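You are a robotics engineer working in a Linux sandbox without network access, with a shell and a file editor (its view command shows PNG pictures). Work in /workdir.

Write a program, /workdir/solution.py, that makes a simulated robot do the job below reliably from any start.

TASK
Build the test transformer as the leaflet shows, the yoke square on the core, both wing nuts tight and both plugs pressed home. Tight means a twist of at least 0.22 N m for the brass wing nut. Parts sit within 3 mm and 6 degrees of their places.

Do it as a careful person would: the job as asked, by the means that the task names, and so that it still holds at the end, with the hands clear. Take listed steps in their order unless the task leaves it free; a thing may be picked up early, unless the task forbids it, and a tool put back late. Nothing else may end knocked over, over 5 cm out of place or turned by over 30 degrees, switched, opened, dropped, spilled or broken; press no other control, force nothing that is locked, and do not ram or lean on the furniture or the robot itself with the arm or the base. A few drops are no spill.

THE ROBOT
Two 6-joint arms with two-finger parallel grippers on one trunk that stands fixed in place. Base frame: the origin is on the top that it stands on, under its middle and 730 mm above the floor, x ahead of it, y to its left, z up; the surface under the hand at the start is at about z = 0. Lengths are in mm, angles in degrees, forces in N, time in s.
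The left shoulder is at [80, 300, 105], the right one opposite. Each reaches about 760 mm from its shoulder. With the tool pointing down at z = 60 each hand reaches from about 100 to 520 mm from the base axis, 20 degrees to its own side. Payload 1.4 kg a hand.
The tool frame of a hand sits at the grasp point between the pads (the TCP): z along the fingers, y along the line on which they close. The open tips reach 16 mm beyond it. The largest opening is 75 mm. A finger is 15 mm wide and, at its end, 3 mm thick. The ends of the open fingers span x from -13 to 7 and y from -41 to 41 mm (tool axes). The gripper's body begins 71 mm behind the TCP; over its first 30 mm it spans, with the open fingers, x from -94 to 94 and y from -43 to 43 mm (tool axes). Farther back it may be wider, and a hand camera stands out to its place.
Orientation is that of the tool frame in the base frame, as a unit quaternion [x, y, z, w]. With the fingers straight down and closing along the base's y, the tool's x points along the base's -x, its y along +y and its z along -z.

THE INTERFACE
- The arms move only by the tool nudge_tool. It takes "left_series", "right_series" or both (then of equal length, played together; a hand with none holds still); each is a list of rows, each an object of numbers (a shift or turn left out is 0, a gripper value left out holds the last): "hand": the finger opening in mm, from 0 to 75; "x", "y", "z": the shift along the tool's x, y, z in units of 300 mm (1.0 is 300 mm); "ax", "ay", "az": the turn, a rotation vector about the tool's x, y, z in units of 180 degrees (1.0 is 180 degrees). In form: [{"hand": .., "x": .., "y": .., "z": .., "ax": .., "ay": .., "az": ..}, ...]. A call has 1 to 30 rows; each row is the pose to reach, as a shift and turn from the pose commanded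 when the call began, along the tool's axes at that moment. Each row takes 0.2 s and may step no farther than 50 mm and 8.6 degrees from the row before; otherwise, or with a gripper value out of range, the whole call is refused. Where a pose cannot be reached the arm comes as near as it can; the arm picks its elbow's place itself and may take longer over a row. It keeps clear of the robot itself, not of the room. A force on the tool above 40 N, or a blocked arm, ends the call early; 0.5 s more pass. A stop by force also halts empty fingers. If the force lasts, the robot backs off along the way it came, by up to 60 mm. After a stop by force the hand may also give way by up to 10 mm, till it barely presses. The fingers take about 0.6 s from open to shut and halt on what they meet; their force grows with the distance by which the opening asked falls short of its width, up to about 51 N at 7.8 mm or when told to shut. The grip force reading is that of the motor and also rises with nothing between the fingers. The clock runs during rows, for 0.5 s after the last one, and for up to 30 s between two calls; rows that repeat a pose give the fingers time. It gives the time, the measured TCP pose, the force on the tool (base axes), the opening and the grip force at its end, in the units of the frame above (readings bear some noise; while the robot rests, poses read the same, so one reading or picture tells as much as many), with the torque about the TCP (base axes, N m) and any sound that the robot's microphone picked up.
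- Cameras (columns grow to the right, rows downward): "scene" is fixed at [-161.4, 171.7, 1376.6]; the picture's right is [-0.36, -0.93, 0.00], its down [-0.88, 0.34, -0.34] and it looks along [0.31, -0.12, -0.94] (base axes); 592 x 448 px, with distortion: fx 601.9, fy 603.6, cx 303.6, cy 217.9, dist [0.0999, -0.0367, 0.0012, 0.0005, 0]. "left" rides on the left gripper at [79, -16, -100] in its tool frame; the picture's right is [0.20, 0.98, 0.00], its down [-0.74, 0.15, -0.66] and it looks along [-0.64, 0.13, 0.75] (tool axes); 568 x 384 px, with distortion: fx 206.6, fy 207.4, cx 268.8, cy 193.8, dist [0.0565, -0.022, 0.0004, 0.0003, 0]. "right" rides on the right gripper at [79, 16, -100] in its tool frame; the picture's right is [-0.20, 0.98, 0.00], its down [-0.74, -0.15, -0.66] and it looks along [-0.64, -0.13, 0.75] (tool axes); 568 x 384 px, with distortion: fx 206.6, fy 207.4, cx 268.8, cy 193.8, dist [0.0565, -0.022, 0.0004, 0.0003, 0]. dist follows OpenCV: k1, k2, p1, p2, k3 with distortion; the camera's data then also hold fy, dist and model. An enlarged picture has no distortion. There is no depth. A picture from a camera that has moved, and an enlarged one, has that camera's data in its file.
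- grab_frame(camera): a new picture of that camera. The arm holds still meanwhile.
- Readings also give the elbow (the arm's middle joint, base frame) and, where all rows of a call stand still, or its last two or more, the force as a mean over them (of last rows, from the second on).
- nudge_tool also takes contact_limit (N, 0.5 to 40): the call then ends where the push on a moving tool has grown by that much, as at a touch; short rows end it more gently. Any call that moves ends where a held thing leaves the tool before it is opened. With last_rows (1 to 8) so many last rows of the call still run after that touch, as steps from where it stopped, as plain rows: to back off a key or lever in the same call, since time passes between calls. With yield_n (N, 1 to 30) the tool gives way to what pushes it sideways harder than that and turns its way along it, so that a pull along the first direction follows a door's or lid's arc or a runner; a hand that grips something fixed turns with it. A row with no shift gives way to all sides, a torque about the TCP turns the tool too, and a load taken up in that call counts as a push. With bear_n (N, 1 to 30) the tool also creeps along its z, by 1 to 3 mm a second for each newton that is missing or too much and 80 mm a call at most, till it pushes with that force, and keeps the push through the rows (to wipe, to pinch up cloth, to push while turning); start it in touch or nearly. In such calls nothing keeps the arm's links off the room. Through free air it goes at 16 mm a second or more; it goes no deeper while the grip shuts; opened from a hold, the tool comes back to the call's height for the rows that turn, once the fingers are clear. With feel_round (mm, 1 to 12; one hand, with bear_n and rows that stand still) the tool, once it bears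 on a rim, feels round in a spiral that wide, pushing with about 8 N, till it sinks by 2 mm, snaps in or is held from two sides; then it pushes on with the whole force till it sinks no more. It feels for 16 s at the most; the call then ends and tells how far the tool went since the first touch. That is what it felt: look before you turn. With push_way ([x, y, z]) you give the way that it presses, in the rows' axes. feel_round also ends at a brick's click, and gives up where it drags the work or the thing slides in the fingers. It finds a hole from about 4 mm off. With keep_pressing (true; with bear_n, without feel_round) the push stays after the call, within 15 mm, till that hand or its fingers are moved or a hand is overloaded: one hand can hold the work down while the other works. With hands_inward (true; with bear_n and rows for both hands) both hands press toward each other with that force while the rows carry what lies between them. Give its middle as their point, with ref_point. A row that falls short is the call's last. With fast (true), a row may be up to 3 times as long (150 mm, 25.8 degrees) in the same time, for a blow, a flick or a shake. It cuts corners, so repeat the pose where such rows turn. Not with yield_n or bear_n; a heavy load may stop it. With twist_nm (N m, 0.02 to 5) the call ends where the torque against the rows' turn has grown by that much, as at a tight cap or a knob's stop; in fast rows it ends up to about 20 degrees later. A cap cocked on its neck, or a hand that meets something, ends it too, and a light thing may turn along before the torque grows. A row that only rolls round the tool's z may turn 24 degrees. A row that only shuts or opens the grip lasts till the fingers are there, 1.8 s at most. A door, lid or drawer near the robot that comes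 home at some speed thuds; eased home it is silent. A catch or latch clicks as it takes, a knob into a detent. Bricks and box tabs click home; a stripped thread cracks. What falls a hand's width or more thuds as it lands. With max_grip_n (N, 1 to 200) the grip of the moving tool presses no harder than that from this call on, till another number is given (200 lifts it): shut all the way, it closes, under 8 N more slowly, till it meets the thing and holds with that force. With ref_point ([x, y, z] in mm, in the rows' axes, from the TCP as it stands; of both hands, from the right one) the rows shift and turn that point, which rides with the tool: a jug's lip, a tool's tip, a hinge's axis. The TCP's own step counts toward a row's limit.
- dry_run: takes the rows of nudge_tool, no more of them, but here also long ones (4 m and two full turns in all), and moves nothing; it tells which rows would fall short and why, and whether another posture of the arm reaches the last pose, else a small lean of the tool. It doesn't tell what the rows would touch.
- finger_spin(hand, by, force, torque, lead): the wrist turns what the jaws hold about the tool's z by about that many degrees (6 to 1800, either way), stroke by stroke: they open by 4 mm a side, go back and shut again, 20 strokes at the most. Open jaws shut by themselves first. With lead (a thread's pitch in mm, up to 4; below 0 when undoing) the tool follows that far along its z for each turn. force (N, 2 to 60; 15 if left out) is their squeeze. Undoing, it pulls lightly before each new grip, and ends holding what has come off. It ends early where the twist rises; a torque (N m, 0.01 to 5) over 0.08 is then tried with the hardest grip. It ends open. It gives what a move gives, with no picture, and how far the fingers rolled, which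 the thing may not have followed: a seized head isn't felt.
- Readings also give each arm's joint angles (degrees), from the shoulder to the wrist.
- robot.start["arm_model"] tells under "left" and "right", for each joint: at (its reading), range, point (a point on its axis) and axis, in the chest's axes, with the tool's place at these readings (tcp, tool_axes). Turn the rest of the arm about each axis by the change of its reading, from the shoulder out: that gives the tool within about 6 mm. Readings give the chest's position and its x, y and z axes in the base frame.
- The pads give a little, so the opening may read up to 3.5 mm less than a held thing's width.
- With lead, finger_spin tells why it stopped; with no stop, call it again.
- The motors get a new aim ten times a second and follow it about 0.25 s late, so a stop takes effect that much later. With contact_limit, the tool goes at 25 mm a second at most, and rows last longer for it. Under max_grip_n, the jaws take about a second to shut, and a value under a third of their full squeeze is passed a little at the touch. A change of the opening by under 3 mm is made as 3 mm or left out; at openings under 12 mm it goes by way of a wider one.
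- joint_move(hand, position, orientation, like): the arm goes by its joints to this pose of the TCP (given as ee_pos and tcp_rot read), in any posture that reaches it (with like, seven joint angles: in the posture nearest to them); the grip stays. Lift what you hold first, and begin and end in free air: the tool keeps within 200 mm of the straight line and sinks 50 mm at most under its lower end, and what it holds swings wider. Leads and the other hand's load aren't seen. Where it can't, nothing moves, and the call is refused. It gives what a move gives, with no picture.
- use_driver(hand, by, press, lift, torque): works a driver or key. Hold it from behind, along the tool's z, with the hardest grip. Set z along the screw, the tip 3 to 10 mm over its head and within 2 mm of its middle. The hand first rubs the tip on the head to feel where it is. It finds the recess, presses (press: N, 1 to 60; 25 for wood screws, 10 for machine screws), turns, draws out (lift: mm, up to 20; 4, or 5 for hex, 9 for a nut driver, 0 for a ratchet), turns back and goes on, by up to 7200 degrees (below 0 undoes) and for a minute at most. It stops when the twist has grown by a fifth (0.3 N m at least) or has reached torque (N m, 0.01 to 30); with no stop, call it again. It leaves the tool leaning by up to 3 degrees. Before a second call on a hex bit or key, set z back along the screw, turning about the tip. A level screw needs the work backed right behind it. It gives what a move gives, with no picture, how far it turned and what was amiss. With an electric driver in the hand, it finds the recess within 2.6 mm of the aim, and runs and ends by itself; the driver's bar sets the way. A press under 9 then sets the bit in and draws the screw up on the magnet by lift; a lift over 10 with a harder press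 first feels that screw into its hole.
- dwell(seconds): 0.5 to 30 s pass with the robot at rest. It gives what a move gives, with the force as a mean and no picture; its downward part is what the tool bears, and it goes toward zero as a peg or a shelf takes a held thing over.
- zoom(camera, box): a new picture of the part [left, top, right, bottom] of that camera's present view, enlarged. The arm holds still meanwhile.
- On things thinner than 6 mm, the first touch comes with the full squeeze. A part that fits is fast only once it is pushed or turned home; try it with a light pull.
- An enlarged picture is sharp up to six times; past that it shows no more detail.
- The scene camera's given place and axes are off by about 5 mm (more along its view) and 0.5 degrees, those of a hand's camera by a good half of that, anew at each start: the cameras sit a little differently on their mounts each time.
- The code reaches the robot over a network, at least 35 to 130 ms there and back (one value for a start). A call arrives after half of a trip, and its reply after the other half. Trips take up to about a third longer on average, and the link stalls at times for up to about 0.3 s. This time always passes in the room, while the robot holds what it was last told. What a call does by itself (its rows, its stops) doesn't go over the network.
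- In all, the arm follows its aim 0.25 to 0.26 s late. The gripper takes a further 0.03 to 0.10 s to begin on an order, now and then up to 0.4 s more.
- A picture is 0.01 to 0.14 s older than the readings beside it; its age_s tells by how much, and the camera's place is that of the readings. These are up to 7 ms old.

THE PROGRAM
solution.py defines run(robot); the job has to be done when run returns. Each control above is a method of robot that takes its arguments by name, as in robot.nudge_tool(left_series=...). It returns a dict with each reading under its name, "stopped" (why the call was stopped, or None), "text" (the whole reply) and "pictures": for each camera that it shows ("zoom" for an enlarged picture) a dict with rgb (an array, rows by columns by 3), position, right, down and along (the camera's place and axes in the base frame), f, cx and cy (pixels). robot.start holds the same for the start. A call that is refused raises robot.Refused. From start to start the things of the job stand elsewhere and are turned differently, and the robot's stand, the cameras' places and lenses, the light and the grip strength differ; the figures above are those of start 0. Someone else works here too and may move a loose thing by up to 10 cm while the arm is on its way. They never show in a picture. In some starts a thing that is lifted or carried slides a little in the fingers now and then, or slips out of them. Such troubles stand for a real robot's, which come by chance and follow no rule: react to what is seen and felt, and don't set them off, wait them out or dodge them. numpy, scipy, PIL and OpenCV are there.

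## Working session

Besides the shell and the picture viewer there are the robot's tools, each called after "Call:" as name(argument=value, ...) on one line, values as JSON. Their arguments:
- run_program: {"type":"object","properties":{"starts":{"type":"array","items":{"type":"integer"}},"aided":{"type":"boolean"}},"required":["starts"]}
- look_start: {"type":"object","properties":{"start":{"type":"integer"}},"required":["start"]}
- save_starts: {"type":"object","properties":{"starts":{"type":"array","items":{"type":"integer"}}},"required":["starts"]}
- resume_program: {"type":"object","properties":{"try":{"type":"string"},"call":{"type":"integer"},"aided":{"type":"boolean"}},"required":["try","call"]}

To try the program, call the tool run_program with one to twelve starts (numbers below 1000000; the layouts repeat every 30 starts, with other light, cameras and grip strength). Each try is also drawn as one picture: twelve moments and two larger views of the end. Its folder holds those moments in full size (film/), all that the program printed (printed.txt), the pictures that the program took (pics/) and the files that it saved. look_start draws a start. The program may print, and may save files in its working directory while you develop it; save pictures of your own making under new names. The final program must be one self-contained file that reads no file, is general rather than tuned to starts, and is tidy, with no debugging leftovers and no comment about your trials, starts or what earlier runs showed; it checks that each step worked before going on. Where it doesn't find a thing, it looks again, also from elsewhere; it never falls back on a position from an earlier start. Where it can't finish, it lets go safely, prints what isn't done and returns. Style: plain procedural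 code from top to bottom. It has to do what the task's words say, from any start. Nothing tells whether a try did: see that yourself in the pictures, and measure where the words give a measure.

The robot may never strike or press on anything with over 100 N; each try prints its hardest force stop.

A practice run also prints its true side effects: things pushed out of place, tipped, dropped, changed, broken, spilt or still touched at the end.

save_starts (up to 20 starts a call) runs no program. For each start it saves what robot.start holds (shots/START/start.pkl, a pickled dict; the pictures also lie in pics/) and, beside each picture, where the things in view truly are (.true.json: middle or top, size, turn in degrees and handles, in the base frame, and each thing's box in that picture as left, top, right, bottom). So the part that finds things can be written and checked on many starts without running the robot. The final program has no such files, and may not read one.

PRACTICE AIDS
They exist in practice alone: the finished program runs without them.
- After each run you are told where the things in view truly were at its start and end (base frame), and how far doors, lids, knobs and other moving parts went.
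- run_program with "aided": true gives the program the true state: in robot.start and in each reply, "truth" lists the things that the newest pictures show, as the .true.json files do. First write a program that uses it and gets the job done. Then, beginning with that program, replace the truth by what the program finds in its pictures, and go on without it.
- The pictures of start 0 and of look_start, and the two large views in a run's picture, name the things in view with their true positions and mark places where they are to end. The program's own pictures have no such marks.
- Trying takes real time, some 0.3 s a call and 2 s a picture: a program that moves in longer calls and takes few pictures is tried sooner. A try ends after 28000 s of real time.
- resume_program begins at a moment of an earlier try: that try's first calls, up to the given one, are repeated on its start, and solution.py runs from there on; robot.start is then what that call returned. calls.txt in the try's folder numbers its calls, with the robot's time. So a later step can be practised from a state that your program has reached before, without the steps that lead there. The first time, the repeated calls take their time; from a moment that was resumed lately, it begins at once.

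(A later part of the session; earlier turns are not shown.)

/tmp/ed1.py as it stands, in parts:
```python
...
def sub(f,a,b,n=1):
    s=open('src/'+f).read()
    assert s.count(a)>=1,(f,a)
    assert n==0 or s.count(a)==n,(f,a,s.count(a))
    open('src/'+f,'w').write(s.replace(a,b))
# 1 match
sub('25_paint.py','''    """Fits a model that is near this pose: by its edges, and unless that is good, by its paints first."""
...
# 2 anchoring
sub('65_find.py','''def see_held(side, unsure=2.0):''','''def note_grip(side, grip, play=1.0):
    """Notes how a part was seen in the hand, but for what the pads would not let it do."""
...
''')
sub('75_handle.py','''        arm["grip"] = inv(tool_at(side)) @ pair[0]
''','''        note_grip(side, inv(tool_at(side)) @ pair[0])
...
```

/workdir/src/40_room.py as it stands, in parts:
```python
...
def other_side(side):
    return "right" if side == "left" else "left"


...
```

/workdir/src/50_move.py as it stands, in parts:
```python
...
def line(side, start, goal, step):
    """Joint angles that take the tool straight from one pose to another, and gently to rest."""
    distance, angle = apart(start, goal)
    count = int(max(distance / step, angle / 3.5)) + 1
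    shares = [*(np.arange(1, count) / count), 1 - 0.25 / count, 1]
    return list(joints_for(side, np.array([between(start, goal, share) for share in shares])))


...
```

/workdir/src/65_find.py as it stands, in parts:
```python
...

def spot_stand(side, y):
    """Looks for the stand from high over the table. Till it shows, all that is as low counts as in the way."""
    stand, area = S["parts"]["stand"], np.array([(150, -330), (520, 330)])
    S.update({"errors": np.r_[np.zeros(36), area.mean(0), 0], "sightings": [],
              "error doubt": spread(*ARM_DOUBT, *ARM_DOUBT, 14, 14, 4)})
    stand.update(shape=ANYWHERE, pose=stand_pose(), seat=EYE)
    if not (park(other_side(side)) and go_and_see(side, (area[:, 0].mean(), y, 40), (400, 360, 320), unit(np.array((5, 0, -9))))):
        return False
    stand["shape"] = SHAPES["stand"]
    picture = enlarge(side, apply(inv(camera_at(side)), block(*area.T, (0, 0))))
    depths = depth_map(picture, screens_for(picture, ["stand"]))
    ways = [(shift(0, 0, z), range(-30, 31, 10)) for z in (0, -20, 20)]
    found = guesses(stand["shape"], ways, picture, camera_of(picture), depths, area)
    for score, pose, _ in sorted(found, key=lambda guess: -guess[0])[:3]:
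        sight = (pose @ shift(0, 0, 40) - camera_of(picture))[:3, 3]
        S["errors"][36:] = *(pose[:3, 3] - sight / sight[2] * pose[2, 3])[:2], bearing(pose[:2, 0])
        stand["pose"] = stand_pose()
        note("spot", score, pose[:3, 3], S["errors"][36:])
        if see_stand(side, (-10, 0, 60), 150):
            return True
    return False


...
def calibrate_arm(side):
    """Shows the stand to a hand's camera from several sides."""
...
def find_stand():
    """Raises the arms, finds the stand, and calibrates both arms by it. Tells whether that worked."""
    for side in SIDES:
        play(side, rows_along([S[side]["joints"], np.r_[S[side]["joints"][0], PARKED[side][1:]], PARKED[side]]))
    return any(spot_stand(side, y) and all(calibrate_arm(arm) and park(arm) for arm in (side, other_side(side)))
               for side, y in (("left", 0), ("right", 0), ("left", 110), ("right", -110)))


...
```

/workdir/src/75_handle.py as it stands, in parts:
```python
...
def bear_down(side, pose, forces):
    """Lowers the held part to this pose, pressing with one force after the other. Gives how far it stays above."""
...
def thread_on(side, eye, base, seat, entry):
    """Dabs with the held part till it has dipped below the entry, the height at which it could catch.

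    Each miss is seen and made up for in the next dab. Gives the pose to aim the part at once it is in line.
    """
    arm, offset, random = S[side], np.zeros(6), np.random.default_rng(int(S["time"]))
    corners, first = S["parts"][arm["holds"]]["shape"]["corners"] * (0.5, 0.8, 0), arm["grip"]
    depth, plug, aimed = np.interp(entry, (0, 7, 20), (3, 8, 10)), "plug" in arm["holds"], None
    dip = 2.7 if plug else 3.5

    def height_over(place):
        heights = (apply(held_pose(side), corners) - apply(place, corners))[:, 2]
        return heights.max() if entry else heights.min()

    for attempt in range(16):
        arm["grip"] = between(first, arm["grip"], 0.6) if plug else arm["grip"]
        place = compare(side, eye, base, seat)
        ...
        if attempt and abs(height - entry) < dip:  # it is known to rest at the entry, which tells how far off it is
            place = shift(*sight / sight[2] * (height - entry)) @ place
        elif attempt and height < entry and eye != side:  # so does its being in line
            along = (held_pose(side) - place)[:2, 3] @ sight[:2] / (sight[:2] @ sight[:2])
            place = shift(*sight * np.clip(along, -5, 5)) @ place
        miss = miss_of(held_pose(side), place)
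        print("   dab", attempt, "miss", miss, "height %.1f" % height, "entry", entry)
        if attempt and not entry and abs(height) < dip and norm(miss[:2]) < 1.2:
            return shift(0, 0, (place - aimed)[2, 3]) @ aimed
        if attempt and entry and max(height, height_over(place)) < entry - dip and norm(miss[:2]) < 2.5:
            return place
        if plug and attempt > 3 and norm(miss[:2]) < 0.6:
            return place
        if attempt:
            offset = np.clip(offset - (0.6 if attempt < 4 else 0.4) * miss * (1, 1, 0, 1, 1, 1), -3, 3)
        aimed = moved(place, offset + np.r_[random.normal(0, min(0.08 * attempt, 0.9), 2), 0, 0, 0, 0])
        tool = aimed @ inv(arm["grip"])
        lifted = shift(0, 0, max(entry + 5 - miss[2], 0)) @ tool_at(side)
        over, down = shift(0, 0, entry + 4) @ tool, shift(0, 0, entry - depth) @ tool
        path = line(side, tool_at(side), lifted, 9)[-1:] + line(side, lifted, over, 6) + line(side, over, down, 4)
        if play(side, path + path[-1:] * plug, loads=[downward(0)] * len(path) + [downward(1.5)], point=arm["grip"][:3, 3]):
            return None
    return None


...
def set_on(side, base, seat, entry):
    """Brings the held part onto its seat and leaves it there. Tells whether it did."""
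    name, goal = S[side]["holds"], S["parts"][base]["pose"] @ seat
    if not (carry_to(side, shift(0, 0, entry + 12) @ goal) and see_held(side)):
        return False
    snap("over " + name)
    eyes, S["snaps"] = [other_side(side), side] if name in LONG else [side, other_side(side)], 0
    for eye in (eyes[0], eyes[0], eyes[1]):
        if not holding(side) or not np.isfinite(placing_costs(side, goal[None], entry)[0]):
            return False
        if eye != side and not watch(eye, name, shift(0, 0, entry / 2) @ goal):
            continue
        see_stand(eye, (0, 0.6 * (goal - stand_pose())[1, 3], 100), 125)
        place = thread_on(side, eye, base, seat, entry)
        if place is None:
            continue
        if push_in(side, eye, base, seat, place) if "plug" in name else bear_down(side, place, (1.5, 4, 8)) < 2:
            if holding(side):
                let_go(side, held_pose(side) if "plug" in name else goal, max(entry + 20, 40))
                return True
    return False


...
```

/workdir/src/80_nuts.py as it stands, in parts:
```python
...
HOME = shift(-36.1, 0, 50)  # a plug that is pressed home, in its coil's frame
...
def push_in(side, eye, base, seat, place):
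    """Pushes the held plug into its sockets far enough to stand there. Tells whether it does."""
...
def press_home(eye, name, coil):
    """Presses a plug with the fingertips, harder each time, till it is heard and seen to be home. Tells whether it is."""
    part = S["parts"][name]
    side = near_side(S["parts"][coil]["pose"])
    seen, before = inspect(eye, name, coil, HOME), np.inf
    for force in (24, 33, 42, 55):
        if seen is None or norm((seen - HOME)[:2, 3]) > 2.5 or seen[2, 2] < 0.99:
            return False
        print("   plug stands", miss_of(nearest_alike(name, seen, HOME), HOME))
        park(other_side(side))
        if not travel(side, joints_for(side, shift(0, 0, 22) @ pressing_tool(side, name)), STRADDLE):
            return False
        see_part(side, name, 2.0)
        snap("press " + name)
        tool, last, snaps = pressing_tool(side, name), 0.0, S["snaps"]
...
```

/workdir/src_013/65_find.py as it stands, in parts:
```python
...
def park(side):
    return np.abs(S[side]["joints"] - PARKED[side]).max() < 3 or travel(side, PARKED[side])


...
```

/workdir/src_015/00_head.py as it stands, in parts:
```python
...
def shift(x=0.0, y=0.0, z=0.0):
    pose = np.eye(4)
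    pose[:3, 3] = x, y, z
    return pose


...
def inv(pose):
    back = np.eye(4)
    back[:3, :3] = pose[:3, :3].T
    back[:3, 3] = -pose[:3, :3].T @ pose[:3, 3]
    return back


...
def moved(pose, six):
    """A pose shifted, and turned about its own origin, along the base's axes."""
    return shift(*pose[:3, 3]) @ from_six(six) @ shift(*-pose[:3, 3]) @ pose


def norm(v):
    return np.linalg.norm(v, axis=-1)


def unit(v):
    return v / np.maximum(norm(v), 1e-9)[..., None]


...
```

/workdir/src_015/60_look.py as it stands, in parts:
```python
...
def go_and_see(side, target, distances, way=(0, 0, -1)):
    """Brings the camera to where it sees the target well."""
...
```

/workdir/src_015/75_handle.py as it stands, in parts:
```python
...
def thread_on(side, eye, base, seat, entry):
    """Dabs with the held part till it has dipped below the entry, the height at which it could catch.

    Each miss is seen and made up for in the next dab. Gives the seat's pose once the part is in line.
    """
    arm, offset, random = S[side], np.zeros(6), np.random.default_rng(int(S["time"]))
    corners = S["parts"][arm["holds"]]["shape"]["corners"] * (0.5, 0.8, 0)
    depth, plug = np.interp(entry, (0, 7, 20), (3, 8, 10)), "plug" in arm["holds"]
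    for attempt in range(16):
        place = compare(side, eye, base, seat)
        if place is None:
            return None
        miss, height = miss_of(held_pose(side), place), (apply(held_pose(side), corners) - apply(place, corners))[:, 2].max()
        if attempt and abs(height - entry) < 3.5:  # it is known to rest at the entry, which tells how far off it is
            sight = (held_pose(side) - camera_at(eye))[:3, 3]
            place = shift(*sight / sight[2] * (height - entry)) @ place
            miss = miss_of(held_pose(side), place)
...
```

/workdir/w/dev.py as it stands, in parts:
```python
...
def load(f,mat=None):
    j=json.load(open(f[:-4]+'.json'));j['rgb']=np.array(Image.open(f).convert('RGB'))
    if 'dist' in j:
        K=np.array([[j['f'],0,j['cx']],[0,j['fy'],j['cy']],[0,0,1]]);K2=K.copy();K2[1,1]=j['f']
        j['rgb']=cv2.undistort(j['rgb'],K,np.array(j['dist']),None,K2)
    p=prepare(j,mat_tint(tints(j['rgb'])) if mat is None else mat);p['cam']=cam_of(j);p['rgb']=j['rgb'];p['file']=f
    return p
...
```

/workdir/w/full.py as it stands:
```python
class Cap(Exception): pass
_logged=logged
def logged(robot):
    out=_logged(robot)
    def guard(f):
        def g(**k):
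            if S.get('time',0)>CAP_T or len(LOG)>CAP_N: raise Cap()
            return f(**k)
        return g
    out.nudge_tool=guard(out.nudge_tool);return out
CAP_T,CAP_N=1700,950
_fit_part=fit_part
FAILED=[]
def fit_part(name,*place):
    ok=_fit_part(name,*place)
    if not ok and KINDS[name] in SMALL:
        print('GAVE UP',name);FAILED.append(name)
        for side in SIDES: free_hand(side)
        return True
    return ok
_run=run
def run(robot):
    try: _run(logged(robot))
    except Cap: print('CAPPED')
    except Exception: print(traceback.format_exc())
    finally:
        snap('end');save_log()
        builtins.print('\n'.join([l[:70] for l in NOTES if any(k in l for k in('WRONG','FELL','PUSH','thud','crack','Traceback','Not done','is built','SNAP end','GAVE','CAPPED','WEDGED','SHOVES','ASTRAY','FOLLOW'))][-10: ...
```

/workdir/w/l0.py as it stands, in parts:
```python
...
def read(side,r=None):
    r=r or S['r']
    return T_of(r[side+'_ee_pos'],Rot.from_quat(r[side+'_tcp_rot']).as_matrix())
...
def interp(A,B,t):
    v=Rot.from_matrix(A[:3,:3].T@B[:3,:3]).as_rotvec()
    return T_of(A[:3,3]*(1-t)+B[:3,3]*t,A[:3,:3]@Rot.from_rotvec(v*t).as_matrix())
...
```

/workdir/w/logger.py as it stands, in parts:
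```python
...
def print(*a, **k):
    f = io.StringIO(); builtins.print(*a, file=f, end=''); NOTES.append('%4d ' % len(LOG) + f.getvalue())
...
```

View /workdir/w/a.png

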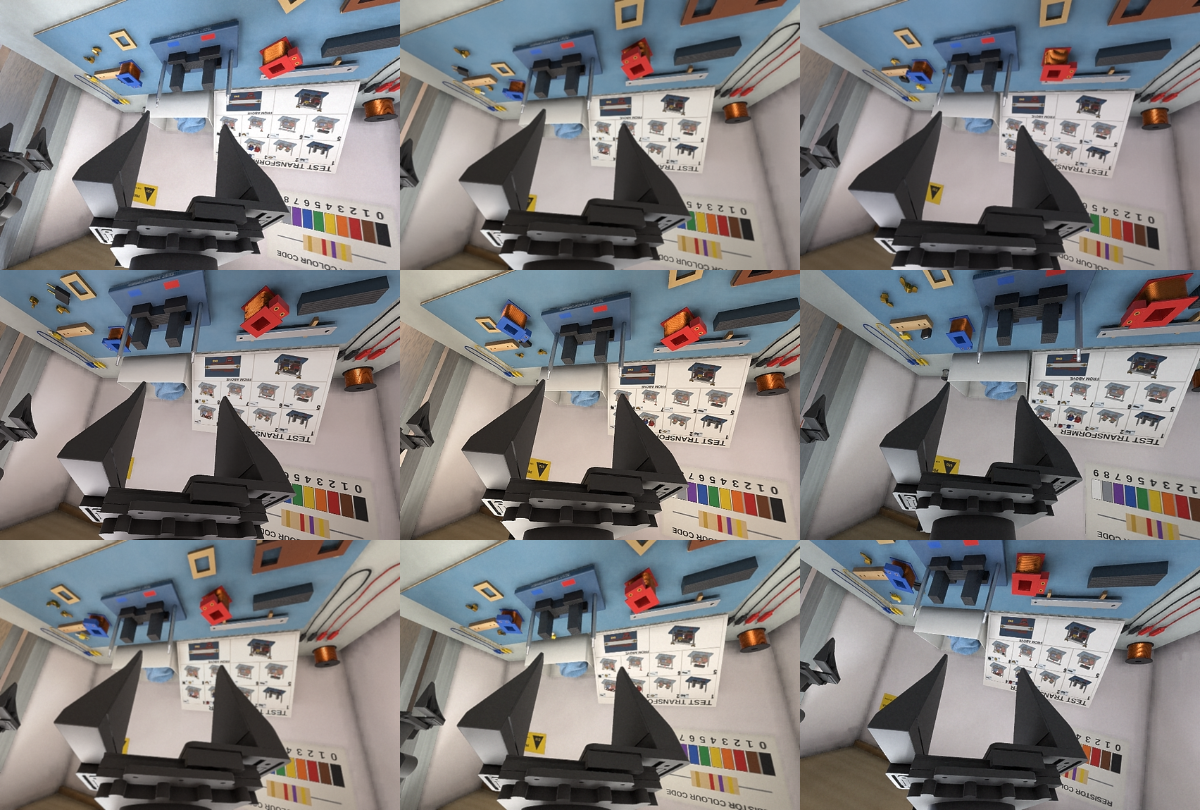

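```bash
cd /workdir && cat > /tmp/ed24.py <<'EOF'
exec(open('/tmp/ed1.py').read().split('# 1 match')[0])
sub('65_find.py','def spot_stand(side, y):','def spot_stand(side, target):')
sub('65_find.py','go_and_see(side, (area[:, 0].mean(), y, 40), (400, 360, 320), unit(np.array((5, 0, -9))))','go_and_see(side, target, (400, 360, 320), unit(np.array((4, 0, -9))))')
sub('65_find.py','''    return any(spot_stand(side, y) and all(calibrate_arm(arm) and park(arm) for arm in (side, other_side(side)))
               for side, y in (("left", 0), ("right", 0), ("left", 110), ("right", -110)))
''','''    return any(spot_stand(side, (x, y, 30)) and all(calibrate_arm(arm) and park(arm) for arm in (side, other_side(side)))
               for side, x, y in (("left", 260, 0), ("right", 260, 0), ("left", 330, 110), ("right", 330, -110)))
''')
EOF
python3 /tmp/ed24.py; ./mk.sh w/full.py; for s in 40 32 38 39 44 47 51; do echo "== $s"; grep -E "dab .* entry 0|sits\? yoke|proud|ASTRAY|SHOVES" runs/016_start$s/notes.txt | cut -c1-110; done; python3 w/pd.py 016 plug | tail -50 | cut -c1-150
```

```text
unused: []
twice: ['fit_part', 'run', 'logged']
2409 solution.py
== 40
 148    sits? yoke [  33.97  334.53 -108.9    -0.09   -0.15    3.81]
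 162    dab 0 miss [-0.56  0.3  12.26 -0.04  0.2  -0.2 ] height 12.2 entry 0
 164    dab 1 miss [ 0.99  0.    0.16 -0.16 -0.34  0.43] height -0.1 entry 0
 169    sits? yoke [ 0.28  0.1   0.   -0.07 -0.19 -0.04]
 388    proud 4.131893033949439
 399    proud -1.1321510287193632
 452    proud 4.717516964531228
 463    proud -0.5708731651812116
== 32
 151    sits? yoke [  35.11  330.55 -109.67    0.06   -0.01    3.75]
 164    dab 0 miss [ 0.53  2.44  8.54 -0.35  0.5   0.06] height 8.2 entry 0
 166    dab 1 miss [ 2.36  1.1   0.24 -0.26 -0.34  0.24] height -0.3 entry 0
 168    dab 2 miss [-0.32 -0.5   0.14  0.17  0.1   0.09] height -0.4 entry 0
 173    sits? yoke [-0.38 -1.61  0.    0.35  0.07  0.49]
 402    proud 1.7448104954240904
 413    proud -0.37561262963305353
 451    proud 0.1984038645427546
== 38
 173    sits? yoke [  27.56  318.44 -110.36   -0.26   -0.91  -37.81]
 186    dab 0 miss [-0.83  2.01  9.74  0.49  0.99 -0.32] height 9.3 entry 0
 188    dab 1 miss [ 1.25 -0.01  0.33 -0.36 -0.42  0.09] height -0.3 entry 0
 190    dab 2 miss [0.8  1.21 0.04 0.04 0.08 0.05] height 0.8 entry 0
 192    dab 3 miss [-1.92 -2.5   0.08 -0.07  0.21  0.16] height -0.6 entry 0
 194    dab 4 miss [ 0.18 -1.67  0.14 -0.14 -0.25 -0.23] height -0.6 entry 0
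 196    dab 5 miss [ 1.4   0.58  0.02 -0.02 -0.01 -0.09] height -0.4 entry 0
 198    dab 6 miss [ 0.1   1.31  0.27 -0.33 -0.11 -0.11] height -0.5 entry 0
 200    dab 7 miss [ 2.7   3.83  0.08  0.1   0.02 -0.08] height 1.3 entry 0
 202    dab 8 miss [-3.39 -3.73  0.08  0.09  0.12  0.33] height -0.5 entry 0
 204    dab 9 miss [-0.98 -1.14  0.08 -0.09 -0.11 -0.29] height -0.5 entry 0
 206    dab 10 miss [ 1.09  0.29  0.    0.   -0.02  0.29] height -0.3 entry 0
 211    sits? yoke [-0.54  1.54  0.   -0.   -0.39  0.14]
 452    proud 0.6751459842288341
 504    proud 0.2996656956424175
== 39
 173    sits? yoke [  36.82  327.35 -109.34   -0.06   -0.19    3.79]
 188    dab 0 miss [-2.37 -0.96 12.08  0.85  0.75 -0.05] height 11.3 entry 0
 190    dab 1 miss [ 1.15  1.43  0.38 -0.43  0.39 -0.21] height -0.3 entry 0
 192    dab 2 miss [ 2.35  0.43  0.15 -0.15 -0.28  0.29] height -0.2 entry 0
 194    dab 3 miss [-1.95 -0.93  0.13 -0.08 -0.58  0.11] height -0.3 entry 0
 196    dab 4 miss [-2.07 -2.09  0.03  0.02 -0.1  -0.29] height -0.4 entry 0
 198    dab 5 miss [ 1.51 -0.05  0.13 -0.1  -0.47 -0.1 ] height -0.1 entry 0
 200    dab 6 miss [ 1.03 -0.54  0.11 -0.13 -0.11  0.2 ] height -0.0 entry 0
 205    sits? yoke [-0.42  0.04  0.    0.07 -0.15  0.08]
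 438    proud 3.8635461421754016
 449    proud -1.2681656225427815
 487    proud 4.841573435354746
 498    proud 0.21707163732078527
== 44
 184    sits? yoke [  40.06  331.44 -109.96   -0.07   -0.      3.62]
 198    dab 0 miss [-1.88 -1.21 14.09 -0.    0.25 -0.53] height 14.1 entry 0
 200    dab 1 miss [ 0.41 -1.62  0.08 -0.04  0.42  0.44] height -1.1 entry 0
 202    dab 2 miss [ 1.28  0.4   0.21 -0.2  -0.56 -0.06] height -1.0 entry 0
 204    dab 3 miss [-0.44  0.91  0.33 -0.37 -0.44 -0.29] height -1.0 entry 0
 209    sits? yoke [-0.76 -0.61  0.    1.15 -0.42  1.  ]
 441    proud -1.4448528378928103
 482    proud 4.3415424775183595
 493    proud 0.35419908535391187
== 47
 156    sits? yoke [  47.6   304.53 -110.08    0.1     0.01  -10.1 ]
 169    dab 0 miss [-0.22 -0.6   6.23 -1.32  0.18 -0.15] height 5.2 entry 0
 171    dab 1 miss [1.   0.34 0.08 0.05 0.4  0.41] height -0.2 entry 0
 176    sits? yoke [ 0.88 -0.33  0.   -0.05 -0.03  0.1 ]
 186  331.7 ASTRAY left [-0.07 -0.82  1.74 -0.93  0.07  0.04]
 407    proud 0.9681562897768003
 424  811.1 ASTRAY left [-0.06 -1.02  2.51 -0.86  0.24 -0.3 ]
 464    proud 0.5857914451242578
== 51
 182    sits? yoke [   4.76  320.78 -110.66   -0.21   -1.07  -10.39]
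 196    dab 0 miss [ 0.48  2.13 12.97  0.35  0.21 -0.11] height 12.7 entry 0
 198    dab 1 miss [ 1.87 -0.18  0.2  -0.24 -0.17  0.44] height -0.2 entry 0
 200    dab 2 miss [-0.25 -0.83  0.14 -0.15 -0.21 -0.12] height -0.4 entry 0
 205    sits? yoke [-1.26  0.18  0.    0.09 -0.38 -0.15]
 484    proud 4.94217775134328
 495    proud -1.0680842027535675
 550    proud 4.088115251651402
 561    proud 0.25070518418763754
016_start31 
016_start32 
  brid r t65 w32: 3.9/8.8(8) 1.0/5.0(4) P4:4.3 P8:0.8 P12:-3.9 proud 1.7 * proud -0.4 
  lamp r t60 w32: 4.9/9.0(8) 0.9/5.0(4) P4:4.1 P8:-1.1 * proud 0.2
016_start35 
016_start36 
016_start38 
  brid r t50 w32: 0.9/3.7(4) P4:3.3 P8:0.5 P12:-1.3 
  brid l t20 w32: 0.3/4.0(4) P4:3.8 P8:2.6 P12:-1.3 * proud 0.7 
  lamp r t50 w32: 0.3/3.6(4) P4:2.8 P8:2.2 P12:-2.1 * proud 0.3
016_start39 
  brid r t65 w32: 1.6/4.8(4) P4:2.2 P8:0.7 P12:-4.7 proud 3.9 * proud -1.3 
  lamp r t50 w32: 0.2/3.2(3) P4:3.2 P8:2.8 P12:-0.8 proud 4.8 * proud 0.2
016_start40 
  brid r t60 w32: 0.7/4.8(4) P4:3.8 P8:1.1 P12:-4.4 proud 4.1 * proud -1.1 
  lamp r t65 w32: 0.7/4.9(4) P4:4.4 P8:0.8 P12:-4.6 proud 4.7 * proud -0.6
016_start44 
  brid r t65 w32: 2.1/6.6(8) 5.7/8.6(7) 2.8/8.2(8) 0.8/3.9(3) P4:2.9 P8:-1.3 * proud -1.4 
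  lamp r t60 w32: 5.5/9.1(8) 0.5/4.9(4) P4:3.2 P8:1.1 P12:-5.1 proud 4.3 * proud 0.4
016_start46 
016_start47 
  brid r t50 w32: 1.1/7.5(7) 4.9/7.1(8) 1.3/2.6(3) P4:0.8 P8:-1.1 * proud 1.0 
  lamp l t65 w32: 1.1/4.6(3) P4:4.1 P8:1.1 P12:-4.5 * proud 0.6
016_start51 
  brid l t60 w32: 0.2/3.4(4) P4:2.5 P8:0.9 P12:-5.3 proud 4.9 * proud -1.1 
  lamp l t65 w32: 0.9/4.9(4) P4:3.5 P8:1.6 P12:-4.6 proud 4.1 * proud 0.3
016_start52 
```

```bash
cd /workdir && cat w/tr.py; cat > w/y1.py <<'EOF'
import pickle,sys,glob,re,numpy as np
for d in sorted(glob.glob('/workdir/runs/%s_start*'%sys.argv[1])):
    L=pickle.load(open(d+'/log.pkl','rb'));notes=open(d+'/notes.txt').read().split('\n')
    marks=[(int(l.split()[0]),l.split('DONE ')[1]) for l in notes if 'DONE' in l]
    k=[c for c,n in marks if n=='yoke']
    if not k: continue
    est=[l for l in notes if 'sits? yoke' in l][-1].split('[')[1].split()[:2]
    st=[t for e in L for t in e['reply'].get('truth',[]) if t['name']=='transformer stand']
    S0=np.array(st[-1]['middle'][:2]);out=[];last=None
    for i,e in enumerate(L):
        for t in e['reply'].get('truth',[]):
            if 'yoke' in t['name'] and i+1>=k[0]-6:
                v=(np.array(t['middle'][:2])-S0).round(1)
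                if last is None or np.abs(v-last).max()>.45: out.append('%d:%s'%(i+1,v.tolist()));last=v
    print(d[-7:],'done',k[0],'est',est,' '.join(out),[c for c,n in marks if n in('bar','left nut','right nut')])
EOF
python3 w/y1.py 016; grep -n "" runs/016_start38/notes.txt | sed -n '/PLAN bridging/,/proud/p' | cut -c1-140 | tail -42
```

```text
import sys,pickle
L=pickle.load(open('/workdir/runs/%s/log.pkl'%sys.argv[1],'rb'));key=sys.argv[2];a,b=int(sys.argv[3]),int(sys.argv[4]);last=None
for i,e in enumerate(L[a-1:b],a):
    t=e['reply'].get('truth')
    if not t: continue
    if len(sys.argv)>5: print(t[:2]);break
    s=[{k:v for k,v in x.items() if k not in('box','name','size','handles') } for x in t if key in str(x.get('name'))]
    s=str([list(x.values()) for x in s])
    if s!=last and s!='[]': print(i,e['name'],s[:230])
    last=s if s!='[]' else last
422: 413    sits? bridging plug [-1.19 -2.21  3.49 -0.69 -2.32 -0.2 ]
423: 413  805.3 PLAN bridging plug left True tilt 22 > 20 width 32 to [316.36  43.07 119.  ]
424: 416  815.3 SETTLE left True [-0.07 -0.06  0.09 -0.08  0.05 -0.02]
425: 418  819.0 search bridging plug met 0.88 like 0.87 seen 0.98 n 72
426: 420  821.1 see bridging plug met 0.81 like 0.87 seen 0.96 n 126
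427: 421    at part [ 1.18  0.01  0.59 -0.05 -0.18  0.13] -1.0
428: 422    closed bridging plug 31.2 of 32
429: 424  826.7 held bridging plug met 0.91 like 0.72 seen 0.88 n 103
430: 424    moved in hand [-2.4  0.3  1.8  0.4  0.1 -0.6]
431: 426  828.3 held bridging plug met 0.85 like 0.62 seen 0.90 n 106
432: 426    moved in hand [-0.1  0.1  0.1 -0.1 -0.2 -0.1]
433: 426 SNAP over bridging plug t 828.3
434: 427  828.3 stand met 0.93 like 0.57 seen 0.60 n 311
435: 428  828.3 pair bridging plug met 0.84 like 0.89 seen 0.90 n 87
436: 428  828.3 pair red coil met 0.84 like 0.85 seen 0.58 n 331
437: 428    dab 0 miss [ 0.16  0.56 17.99  0.58 -0.17  0.32] height 18.1 entry 8
438: 430  831.5 pair bridging plug met 0.81 like 0.76 seen 0.88 n 77
439: 430  831.5 pair red coil met 0.84 like 0.83 seen 0.53 n 254
440: 430    dab 1 miss [-0.23 -0.14  3.99 -0.17  0.13 -0.58] height 4.0 entry 8
441: 432  833.2 pair bridging plug met 0.86 like 0.78 seen 0.88 n 73
442: 432  833.2 pair red coil met 0.88 like 0.82 seen 0.52 n 256
443: 432    pushed in 4 [-0.4  -0.25  3.83  0.42  0.3  -0.49] [-3.5  4.8  0.4] read 3.4
444: 434  834.7 pair bridging plug met 0.81 like 0.60 seen 0.86 n 69
445: 434  834.7 pair red coil met 0.88 like 0.81 seen 0.50 n 236
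446: 434    pushed in 8 [-0.22 -0.24  2.64  0.29  0.81 -0.7 ] [ 1.2 -1.7  8.2] read 1.6
447: 436  836.4 pair bridging plug met 0.96 like 0.68 seen 0.83 n 56
448: 436  836.4 pair red coil met 0.92 like 0.81 seen 0.48 n 229
449: 436    pushed in 12 [-0.7  -0.17 -1.27  0.44  1.56 -0.84] [ 2.2 -3.  10.5] read -2.8
450: 441  841.4 pair bridging plug met 0.82 like 0.80 seen 0.98 n 101
451: 441  841.4 pair red coil met 0.78 like 0.85 seen 0.43 n 291
452: 441    plug stands [ 0.23 -0.25  5.36  0.38  0.   -0.6 ]
453: 443  843.1 see bridging plug met 0.95 like 0.77 seen 0.97 n 123
454: 443 SNAP press bridging plug t 843.1
455: 445    press 5 [-0.52 -0.28  0.22 -0.04 -0.02 -0.07] [0.2 0.1 3.2]
456: 446    press 10 [-0.82  0.03 -0.76  0.3   0.44 -0.1 ] [ 1.1 -1.1 10.7]
457: 447    press 14 [-2.12  0.32 -2.05 -0.03  0.32 -0.18] [ 1.1 -1.5 15.6]
458: 448    press 19 [-2.42 -0.06 -3.35  0.19  0.57 -0.13] [-0.9 -0.3 18.5]
459: 449    press 24 [-4.32  1.57 -7.63  0.67  1.06 -0.25] [-0.2  0.5 20.3]
460: 450 HEARD heard: snap
461: 452  853.7 pair bridging plug met 0.97 like 0.90 seen 0.96 n 95
462: 452  853.7 pair red coil met 0.69 like 0.83 seen 0.36 n 265
463: 452    proud 0.6751459842288341Traceback (most recent call last):
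  File "/workdir/w/y1.py", line 9, in <module>
    S0=np.array(st[-1]['middle'][:2]);out=[];last=None
                ~~~~~~^^^^^^^^^^
KeyError: 'middle'
```

```bash
cd /workdir && sed -n 405,422p runs/016_start38/notes.txt | cut -c1-130; python3 w/tr.py 016_start38 bridging 400 425 | cut -c1-120; python3 - <<'EOF'
import pickle
L=pickle.load(open('/workdir/runs/016_start38/log.pkl','rb'))
for e in L[200:]:
    t=[t for t in e['reply'].get('truth',[]) if 'stand' in t['name'] or 'yoke' in t['name']]
    if len(t)>1: print(t);break
EOF
```

```text
 400  791.7 pair red coil met 0.99 like 0.61 seen 0.08 n 86
 400    dab 0 miss [-0.91  1.69 22.42 -0.03  0.43  0.86] height 22.4 entry 8
 402  795.0 pair bridging plug met 0.90 like 0.82 seen 0.95 n 87
 402  795.0 pair red coil met 0.96 like 0.54 seen 0.06 n 82
 402    dab 1 miss [-0.29 -0.84  3.61  0.35 -0.61 -0.08] height 3.7 entry 8
 404  796.5 pair bridging plug met 0.80 like 0.81 seen 0.95 n 97
 404  796.5 pair red coil met 0.93 like 0.60 seen 0.06 n 83
 404    pushed in 4 [-0.1  -0.67  3.29 -0.86 -0.38  0.24] [-0.8  0.1  4.5] read 1.9
 406  798.1 pair bridging plug met 0.80 like 0.82 seen 0.96 n 96
 406  798.1 pair red coil met 0.75 like 0.40 seen 0.03 n 76
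 406    pushed in 8 [-3.66 -0.64  0.46 -0.81 -0.28 -0.34] [0.7 0.6 7. ] read -1.1
 408  800.1 pair bridging plug met 0.79 like 0.84 seen 0.96 n 97
 408  800.1 pair red coil met 0.81 like 0.46 seen 0.05 n 72
 408    pushed in 12 [-0.02 -0.86 -1.29 -1.76 -0.28 -0.58] [-0.4 -0.2 13.4] read -4.9
 413  805.3 pair bridging plug met 0.76 like 0.77 seen 1.00 n 123
 413  805.3 pair red coil met 0.85 like 0.57 seen 0.07 n 136
 413 SNAP plan bridging plug t 805.3
 413    sits? bridging plug [-1.19 -2.21  3.49 -0.69 -2.32 -0.2 ]
400 zoom [[[309.0, 44.0, 147.0], 91.0, 0, [127.0, 168.0]]]
401 nudge_tool [[[309.0, 42.0, 129.0], 90.0, 1, [108.0, 149.0]]]
403 nudge_tool [[[309.0, 43.0, 128.0], 90.0, 0, [108.0, 149.0]]]
405 nudge_tool [[[309.0, 42.0, 126.0], 90.0, 0, [105.0, 146.0]]]
407 nudge_tool [[[309.0, 42.0, 123.0], 90.0, 0, [102.0, 143.0]]]
409 nudge_tool [[[309.0, 42.0, 123.0], 89.0, 0, [103.0, 144.0]]]
422 nudge_tool [[[309.0, 42.0, 123.0], 90.0, 0, [103.0, 144.0]]]
423 nudge_tool [[[310.0, 42.0, 161.0], 90.0, 1, [140.0, 182.0]]]
424 zoom [[[310.0, 42.0, 163.0], 90.0, 1, [142.0, 184.0]]]
425 nudge_tool [[[309.0, 42.0, 143.0], 91.0, 1, [123.0, 164.0]]]
[{'name': 'iron yoke', 'centre': [342.0, -4.0, 133.0], 'size': [110.0, 26.0, 26.0], 'yaw': 90.0, 'tilt': 0, 'foot_top_z': [120.0, 146.0]}, {'name': 'transformer stand', 'centre': [345.0, 0.0, 89.0], 'size': [210.0, 120.0, 158.0], 'yaw': -90.0, 'tilt': 0, 'foot_top_z': [10.0, 168.0]}]
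```

```bash
cd /workdir && sed -i "s/'middle'/'centre'/g" w/y1.py && python3 w/y1.py 016; cat > /tmp/ed25.py <<'EOF'
exec(open('/tmp/ed1.py').read().split('# 1 match')[0])
sub('80_nuts.py','norm((seen - HOME)[:2, 3]) > 2.5 or seen[2, 2] < 0.99','norm((seen - HOME)[:2, 3]) > 4 or (seen - HOME)[2, 3] > 12.5 or seen[2, 2] < 0.99')
EOF
python3 /tmp/ed25.py; grep -h "plug stands" runs/01[56]*/notes.txt | cut -c1-90 | awk '{print $0}' | head -50
```

```text
start32 done 173 est ['-0.38', '-1.61'] 167:[-1.0, -1.0] [196, 282, 360]
start38 done 211 est ['-0.54', '1.54'] 205:[1.0, 0.0] 207:[-1.0, 2.0] [232, 315, 388]
start39 done 205 est ['-0.42', '0.04'] 199:[0.0, -1.0] 201:[-1.0, 0.0] 235:[3.0, 0.0] 311:[2.0, 0.0] [256, 318, 398]
start40 done 169 est ['0.28', '0.1'] 163:[0.0, 0.0] [191, 270, 348]
start44 done 209 est ['-0.76', '-0.61'] 203:[-1.0, 1.0] [231, 308, 383]
start46 done 196 est ['-0.58', '0.07'] 190:[0.0, 0.0] 192:[-1.0, 0.0] []
start47 done 176 est ['0.88', '-0.33'] 170:[1.0, 0.0] 271:[0.0, 0.0] 462:[1.0, 0.0] [199, 279, 366]
start51 done 205 est ['-1.26', '0.18'] 199:[0.0, -1.0] 201:[-2.0, 0.0] [231, 328, 431]
start52 done 166 est ['0.65', '-0.23'] 160:[0.0, 0.0] 204:[-1.0, 0.0] []
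 449    plug stands [-0.28 -0.43  6.55  0.52  0.15 -0.03]
 497    plug stands [-1.17 -0.2   7.96 -0.1  -0.79  0.05]
 509    plug stands [-0.57 -0.41  5.5   0.27 -0.56 -0.05]
 374    plug stands [-0.69 -0.06  6.06  0.17  1.71  0.02]
 385    plug stands [-0.18  0.07  3.9  -0.38  1.68 -0.16]
 459    plug stands [-0.96 -0.13  7.19 -0.27 -0.75  0.19]
 472    plug stands [ 0.11 -0.16  4.73  0.17 -1.54 -0.  ]
 521    plug stands [ 0.02 -0.1   6.69  0.02  0.01  0.13]
 534    plug stands [-0.12  0.34  1.95 -0.22  1.45 -0.03]
 598    plug stands [-0.09  0.02  6.87 -0.14  0.82 -0.32]
 658    plug stands [-0.2  -0.41  4.82  1.27 -4.23  0.08]
 669    plug stands [ 0.34  0.18  4.85  1.29 -0.85  0.62]
 506    plug stands [-0.64 -1.38  9.36 -0.59  0.59  0.24]
 519    plug stands [-0.25  0.02  4.51 -0.41  2.63 -0.55]
 560    plug stands [-0.54  0.09  7.46  0.03 -0.11 -0.14]
 571    plug stands [-0.01 -0.21  1.53  0.6  -1.38  0.17]
 583    plug stands [ 0.24 -0.16  0.34  0.46 -1.61  0.24]
 597    plug stands [-0.71 -0.18  1.16  0.3  -0.41  0.22]
 382    plug stands [0.3  0.16 7.38 0.18 1.07 0.06]
 427    plug stands [-0.31  0.41  6.24 -0.61 -0.25 -0.38]
 438    plug stands [-0.41 -0.17  5.16  0.29  0.3  -0.05]
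 458    plug stands [ 0.64  0.43  9.2  -0.61 -0.66 -0.13]
 471    plug stands [ 0.71  0.48  0.91 -0.2   1.97 -0.55]
 584    plug stands [-0.71 -0.04  7.26 -0.19 -0.48  0.1 ]
 597    plug stands [-0.04  0.    4.5   0.19 -1.46  0.33]
 433    plug stands [-0.55  0.3   6.82  0.8   0.95  0.38]
 475    plug stands [-0.19  0.3   7.3  -0.02  0.6  -0.25]
 486    plug stands [-0.69 -0.33  4.84  0.98  0.62  0.15]
 388    plug stands [-0.25  0.39  5.59 -1.1  -0.65 -0.06]
 402    plug stands [ 0.11  0.42  1.74 -0.38 -0.62  0.16]
 440    plug stands [-0.65  0.34  7.71  0.16 -0.35 -0.08]
 441    plug stands [ 0.23 -0.25  5.36  0.38  0.   -0.6 ]
 493    plug stands [-0.89 -0.19  5.8   0.51  0.75  0.18]
 424    plug stands [-0.28 -0.05  5.15  0.35 -0.74  0.03]
 438    plug stands [ 0.2   0.05  3.86 -0.12  1.01 -0.08]
 476    plug stands [-0.69 -0.29  6.3   0.51  0.78 -0.18]
 487    plug stands [-0.5  -0.39  4.84  0.45 -0.65 -0.05]
 374    plug stands [-0.38 -0.25  5.34 -0.26 -0.6   0.1 ]
 388    plug stands [ 0.26  0.13  4.13 -0.02 -0.57  0.08]
 441    plug stands [-0.78  0.06  6.44 -0.13 -0.81 -0.24]
 452    plug stands [-0.51 -0.39  4.72  0.44 -0.54 -0.08]
 428    plug stands [ 0.28  0.06  7.09 -0.34 -0.92  0.  ]
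 470    plug stands [-0.51  0.41  6.17 -0.61 -0.38 -0.02]
 482    plug stands [ 0.   -0.17  4.34  0.15 -1.97 -0.09]
 393    plug stands [ 0.97  0.29  6.12 -0.17  0.09 -0.21]
 451    plug stands [-0.62 -0.09  6.1   0.21 -0.7   0.31]
 473    plug stands [-0.58  0.49  5.88 -0.38 -1.56  0.03]
 484    plug stands [-0.67  1.11  4.94 -0.27 -1.23  0.2 ]
 537    plug stands [-0.83 -0.18  6.45 -0.49 -1.21  0.04]
 550    plug stands [ 0.33 -0.3   4.09  0.05 -2.24 -0.02]
```

```bash
cd /workdir && awk '$1>=205 && $1<=256' runs/016_start39/notes.txt | grep -v "pair\|stand met" | cut -c1-120; python3 w/tr.py 016_start39 'clamp' 220 256 | cut -c1-100; awk '$1>=205 && $1<=211' runs/016_start38/notes.txt | grep -v "pair\|stand met" | cut -c1-120;  awk '$1>=199 && $1<=205' runs/016_start51/notes.txt | grep -v "pair\|stand met" | cut -c1-120; python3 w/y1.py 015
```

```text
 205    sits? yoke [-0.42  0.04  0.    0.07 -0.15  0.08]
 205  384.2 DONE yoke
 205 SNAP plan bar t 384.2
 205    sits? bar [ 111.13  265.08 -124.87   -0.07    0.7     0.16]
 205  384.2 PLAN bar left True tilt 30 > 30 width 22 to [351.48  -1.71 146.  ]
 208  391.9 see bar met 1.00 like 0.76 seen 0.37 n 215
 210  393.8 see bar met 0.80 like 0.88 seen 0.47 n 225
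 211    at part [ 0.07  0.49 -0.94 -0.35 -0.05 -0.12] 0.8
 212    closed bar 20.9 of 22
 214  398.8 held bar met 0.90 like 0.62 seen 0.65 n 205
 214    moved in hand [ 0.8  0.  -1.3  0.5  0.2 -0.2]
 216  402.6 held bar met 0.78 like 0.70 seen 0.64 n 207
 216    moved in hand [ 0.1 -0.  -0.  -0.5  0.   0.1]
 216 SNAP over bar t 402.6
 219    dab 0 miss [ 1.78  0.69 37.35  0.13 -0.52  0.03] height 37.6 entry 22
 221    dab 1 miss [-0.04  0.04  9.53  0.22  0.79  0.2 ] height 9.9 entry 22
 222    borne 2.3 [ 0.78 -0.16  1.68 -0.44 -0.43  0.01]
 223    borne 4.8 [ 0.65 -0.16  1.08 -0.01 -0.35  0.  ]
 224    borne 8.8 [ 0.55  0.51  0.52  0.22 -0.27 -0.01]
 228    sits? bar [ 2.85  2.02  0.    0.   -0.61  0.27]
 228 SNAP plan bar t 418.0
 228    sits? bar [ 2.86  2.    0.   -0.   -0.61  0.27]
 228  418.0 PLAN bar right True tilt 30 > 30 width 22 to [351.54  -1.72 146.  ]
 231  426.4 see bar met 1.00 like 0.77 seen 0.34 n 150
 233  428.3 see bar met 0.95 like 0.82 seen 0.49 n 173
 234    at part [ 0.86 -0.51 -0.07  0.02  0.24  0.03] -0.3
 235    closed bar 21.4 of 22
 237  432.9 held bar met 0.91 like 0.58 seen 0.57 n 195
 237    moved in hand [ 1.7  0.4 -3.1  2.1  0.9 -0.9]
 239  434.5 held bar met 0.94 like 0.57 seen 0.58 n 198
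 239    moved in hand [-0.3  0.3 -0.4  0.9 -0.5 -0.8]
 239 SNAP over bar t 434.5
 242    dab 0 miss [ 1.3  -0.17 33.97  0.75 -1.1   0.32] height 35.1 entry 22
 244    dab 1 miss [ 0.06 -0.99 21.8   0.1  -0.52 -0.32] height 22.2 entry 22
 246    dab 2 miss [ 1.12  1.49 21.8  -0.06 -1.26 -0.21] height 21.5 entry 22
 248    dab 3 miss [ 0.99  0.83 20.08  1.32  0.53  0.23] height 21.1 entry 22
 250    dab 4 miss [-0.21 -0.22 11.45 -0.5   3.52 -0.29] height 10.5 entry 22
 251    borne 2.3 [ 0.6  -0.55  1.19  0.23 -0.22 -0.2 ]
 252    borne 4.8 [ 0.15 -0.27  0.68  0.14 -0.   -0.06]
 256    sits? bar [-0.16 -0.99  0.    0.17 -0.19  0.43]
 256  457.7 DONE bar
 256 SNAP plan left nut t 457.7
 256    sits? left nut [ -73.18 -360.51 -151.2    -0.8     0.37  -29.14]
 256  457.7 PLAN left nut right True tilt 30 > 30 width 34 to [352.3   88.22 160.5 ]
220 nudge_tool [[[345.0, 0.0, 158.0], -90.0, 1, [153.0, 162.0]]]
222 nudge_tool [[[345.0, 0.0, 150.0], -90.0, 2, [146.0, 155.0]]]
223 nudge_tool [[[345.0, 0.0, 150.0], -90.0, 1, [146.0, 155.0]]]
224 nudge_tool [[[345.0, 0.0, 150.0], -90.0, 1, [146.0, 154.0]]]
226 nudge_tool [[[345.0, 0.0, 150.0], -90.0, 0, [146.0, 154.0]]]
235 nudge_tool [[[344.0, 0.0, 150.0], -90.0, 0, [146.0, 155.0]]]
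236 nudge_tool [[[344.0, -1.0, 195.0], -90.0, 2, [189.0, 200.0]]]
238 nudge_tool [[[343.0, 0.0, 184.0], -90.0, 6, [178.0, 190.0]]]
243 nudge_tool [[[343.0, 0.0, 172.0], -90.0, 5, [167.0, 177.0]]]
245 nudge_tool [[[344.0, 2.0, 172.0], -90.0, 4, [167.0, 177.0]]]
247 nudge_tool [[[345.0, 1.0, 170.0], -89.0, 6, [162.0, 178.0]]]
249 nudge_tool [[[345.0, -1.0, 161.0], -90.0, 6, [156.0, 167.0]]]
251 nudge_tool [[[345.0, -1.0, 151.0], -90.0, 2, [146.0, 156.0]]]
254 nudge_tool [[[345.0, -1.0, 150.0], -90.0, 0, [146.0, 154.0]]]
 206    dab 10 miss [ 1.09  0.29  0.    0.   -0.02  0.29] height -0.3 entry 0
 207    borne 7.0 [-1.1   0.79 -0.72  0.25  0.2  -0.03]
 211    sits? yoke [-0.54  1.54  0.   -0.   -0.39  0.14]
 211  406.7 DONE yoke
 211 SNAP plan bar t 406.7
 211    sits? bar [ 109.    272.24 -123.74    0.42    0.57   -0.02]
 211  406.7 PLAN bar left True tilt 30 > 30 width 22 to [352.51   1.2  146.  ]
 200    dab 2 miss [-0.25 -0.83  0.14 -0.15 -0.21 -0.12] height -0.4 entry 0
 201    borne 7.0 [ 0.45  1.29 -0.92  0.18  0.17 -0.02]
 205    sits? yoke [-1.26  0.18  0.    0.09 -0.38 -0.15]
 205  456.7 DONE yoke
 205 SNAP plan bar t 456.7
 205    sits? bar [ 109.53  272.7  -124.51    0.45    0.49    0.03]
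 205  456.7 PLAN bar left True tilt 30 > 30 width 22 to [350.43 -51.46 146.  ]
start11 done 200 est ['-1.83', '0.28'] 194:[-3.0, -1.0] 361:[-4.0, -1.0] [221, 321, 407]
start12 done 166 est ['1.', '0.56'] 160:[0.0, 0.0] 163:[1.0, 0.0] 164:[0.0, 0.0] [187, 264, 327]
start13 done 192 est ['-0.52', '0.82'] 186:[-1.0, -1.0] 188:[-2.0, 0.0] [307, 391, 479]
start15 done 290 est ['-1.28', '1.77'] 284:[0.0, -2.0] 286:[-3.0, 0.0] [394, 514, 607]
start16 done 213 est ['0.35', '0.39'] 207:[0.0, 0.0] 209:[-1.0, 0.0] [237, 325, 458]
start18 done 196 est ['0.46', '0.52'] 190:[-1.0, -1.0] 408:[-2.0, -1.0] 548:[-1.0, -1.0] [217, 294, 452]
_start3 done 178 est ['-0.07', '0.66'] 172:[-1.0, -2.0] 174:[-2.0, -1.0] [199, 280, 342]
_start4 done 202 est ['-1.72', '-0.7'] 196:[-2.0, 0.0] 198:[-3.0, 0.0] [223, 300, 415]
_start7 done 209 est ['-0.52', '-0.28'] 203:[-2.0, -1.0] [232, 307, 391]
```

```bash
cd /workdir && cat > /tmp/ed26.py <<'EOF'
exec(open('/tmp/ed1.py').read().split('# 1 match')[0])
sub('75_handle.py','''Gives the pose to aim the part at once it is in line.''','''Gives the seat's pose once the part is in line.''')
sub('75_handle.py','''    depth, plug, aimed = np.interp(entry, (0, 7, 20), (3, 8, 10)), "plug" in arm["holds"], None
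''','''    depth, plug = np.interp(entry, (0, 7, 20), (3, 8, 10)), "plug" in arm["holds"]
''')
sub('75_handle.py','''            return shift(0, 0, (place - aimed)[2, 3]) @ aimed
''','''            return place
''')
sub('75_handle.py','''        aimed = moved(place, offset + np.r_[random.normal(0, min(0.08 * attempt, 0.9), 2), 0, 0, 0, 0])
        tool = aimed @ inv(arm["grip"])
''','''        stray = np.r_[random.normal(0, min(0.08 * attempt, 0.9) if entry else 0, 2), 0, 0, 0, 0]
        tool = moved(place, offset + stray) @ inv(arm["grip"])
''')
sub('75_handle.py','''        if push_in(side, eye, base, seat, place) if "plug" in name else bear_down(side, place, (1.5, 4, 8)) < 2:
''','''        if push_in(side, eye, base, seat, place) if "plug" in name else not entry or bear_down(side, place, (1.5, 4, 8)) < 2:
''')
EOF
python3 /tmp/ed26.py; ./mk.sh w/full.py
```

```text
unused: []
twice: ['fit_part', 'run', 'logged']
2409 solution.py
```

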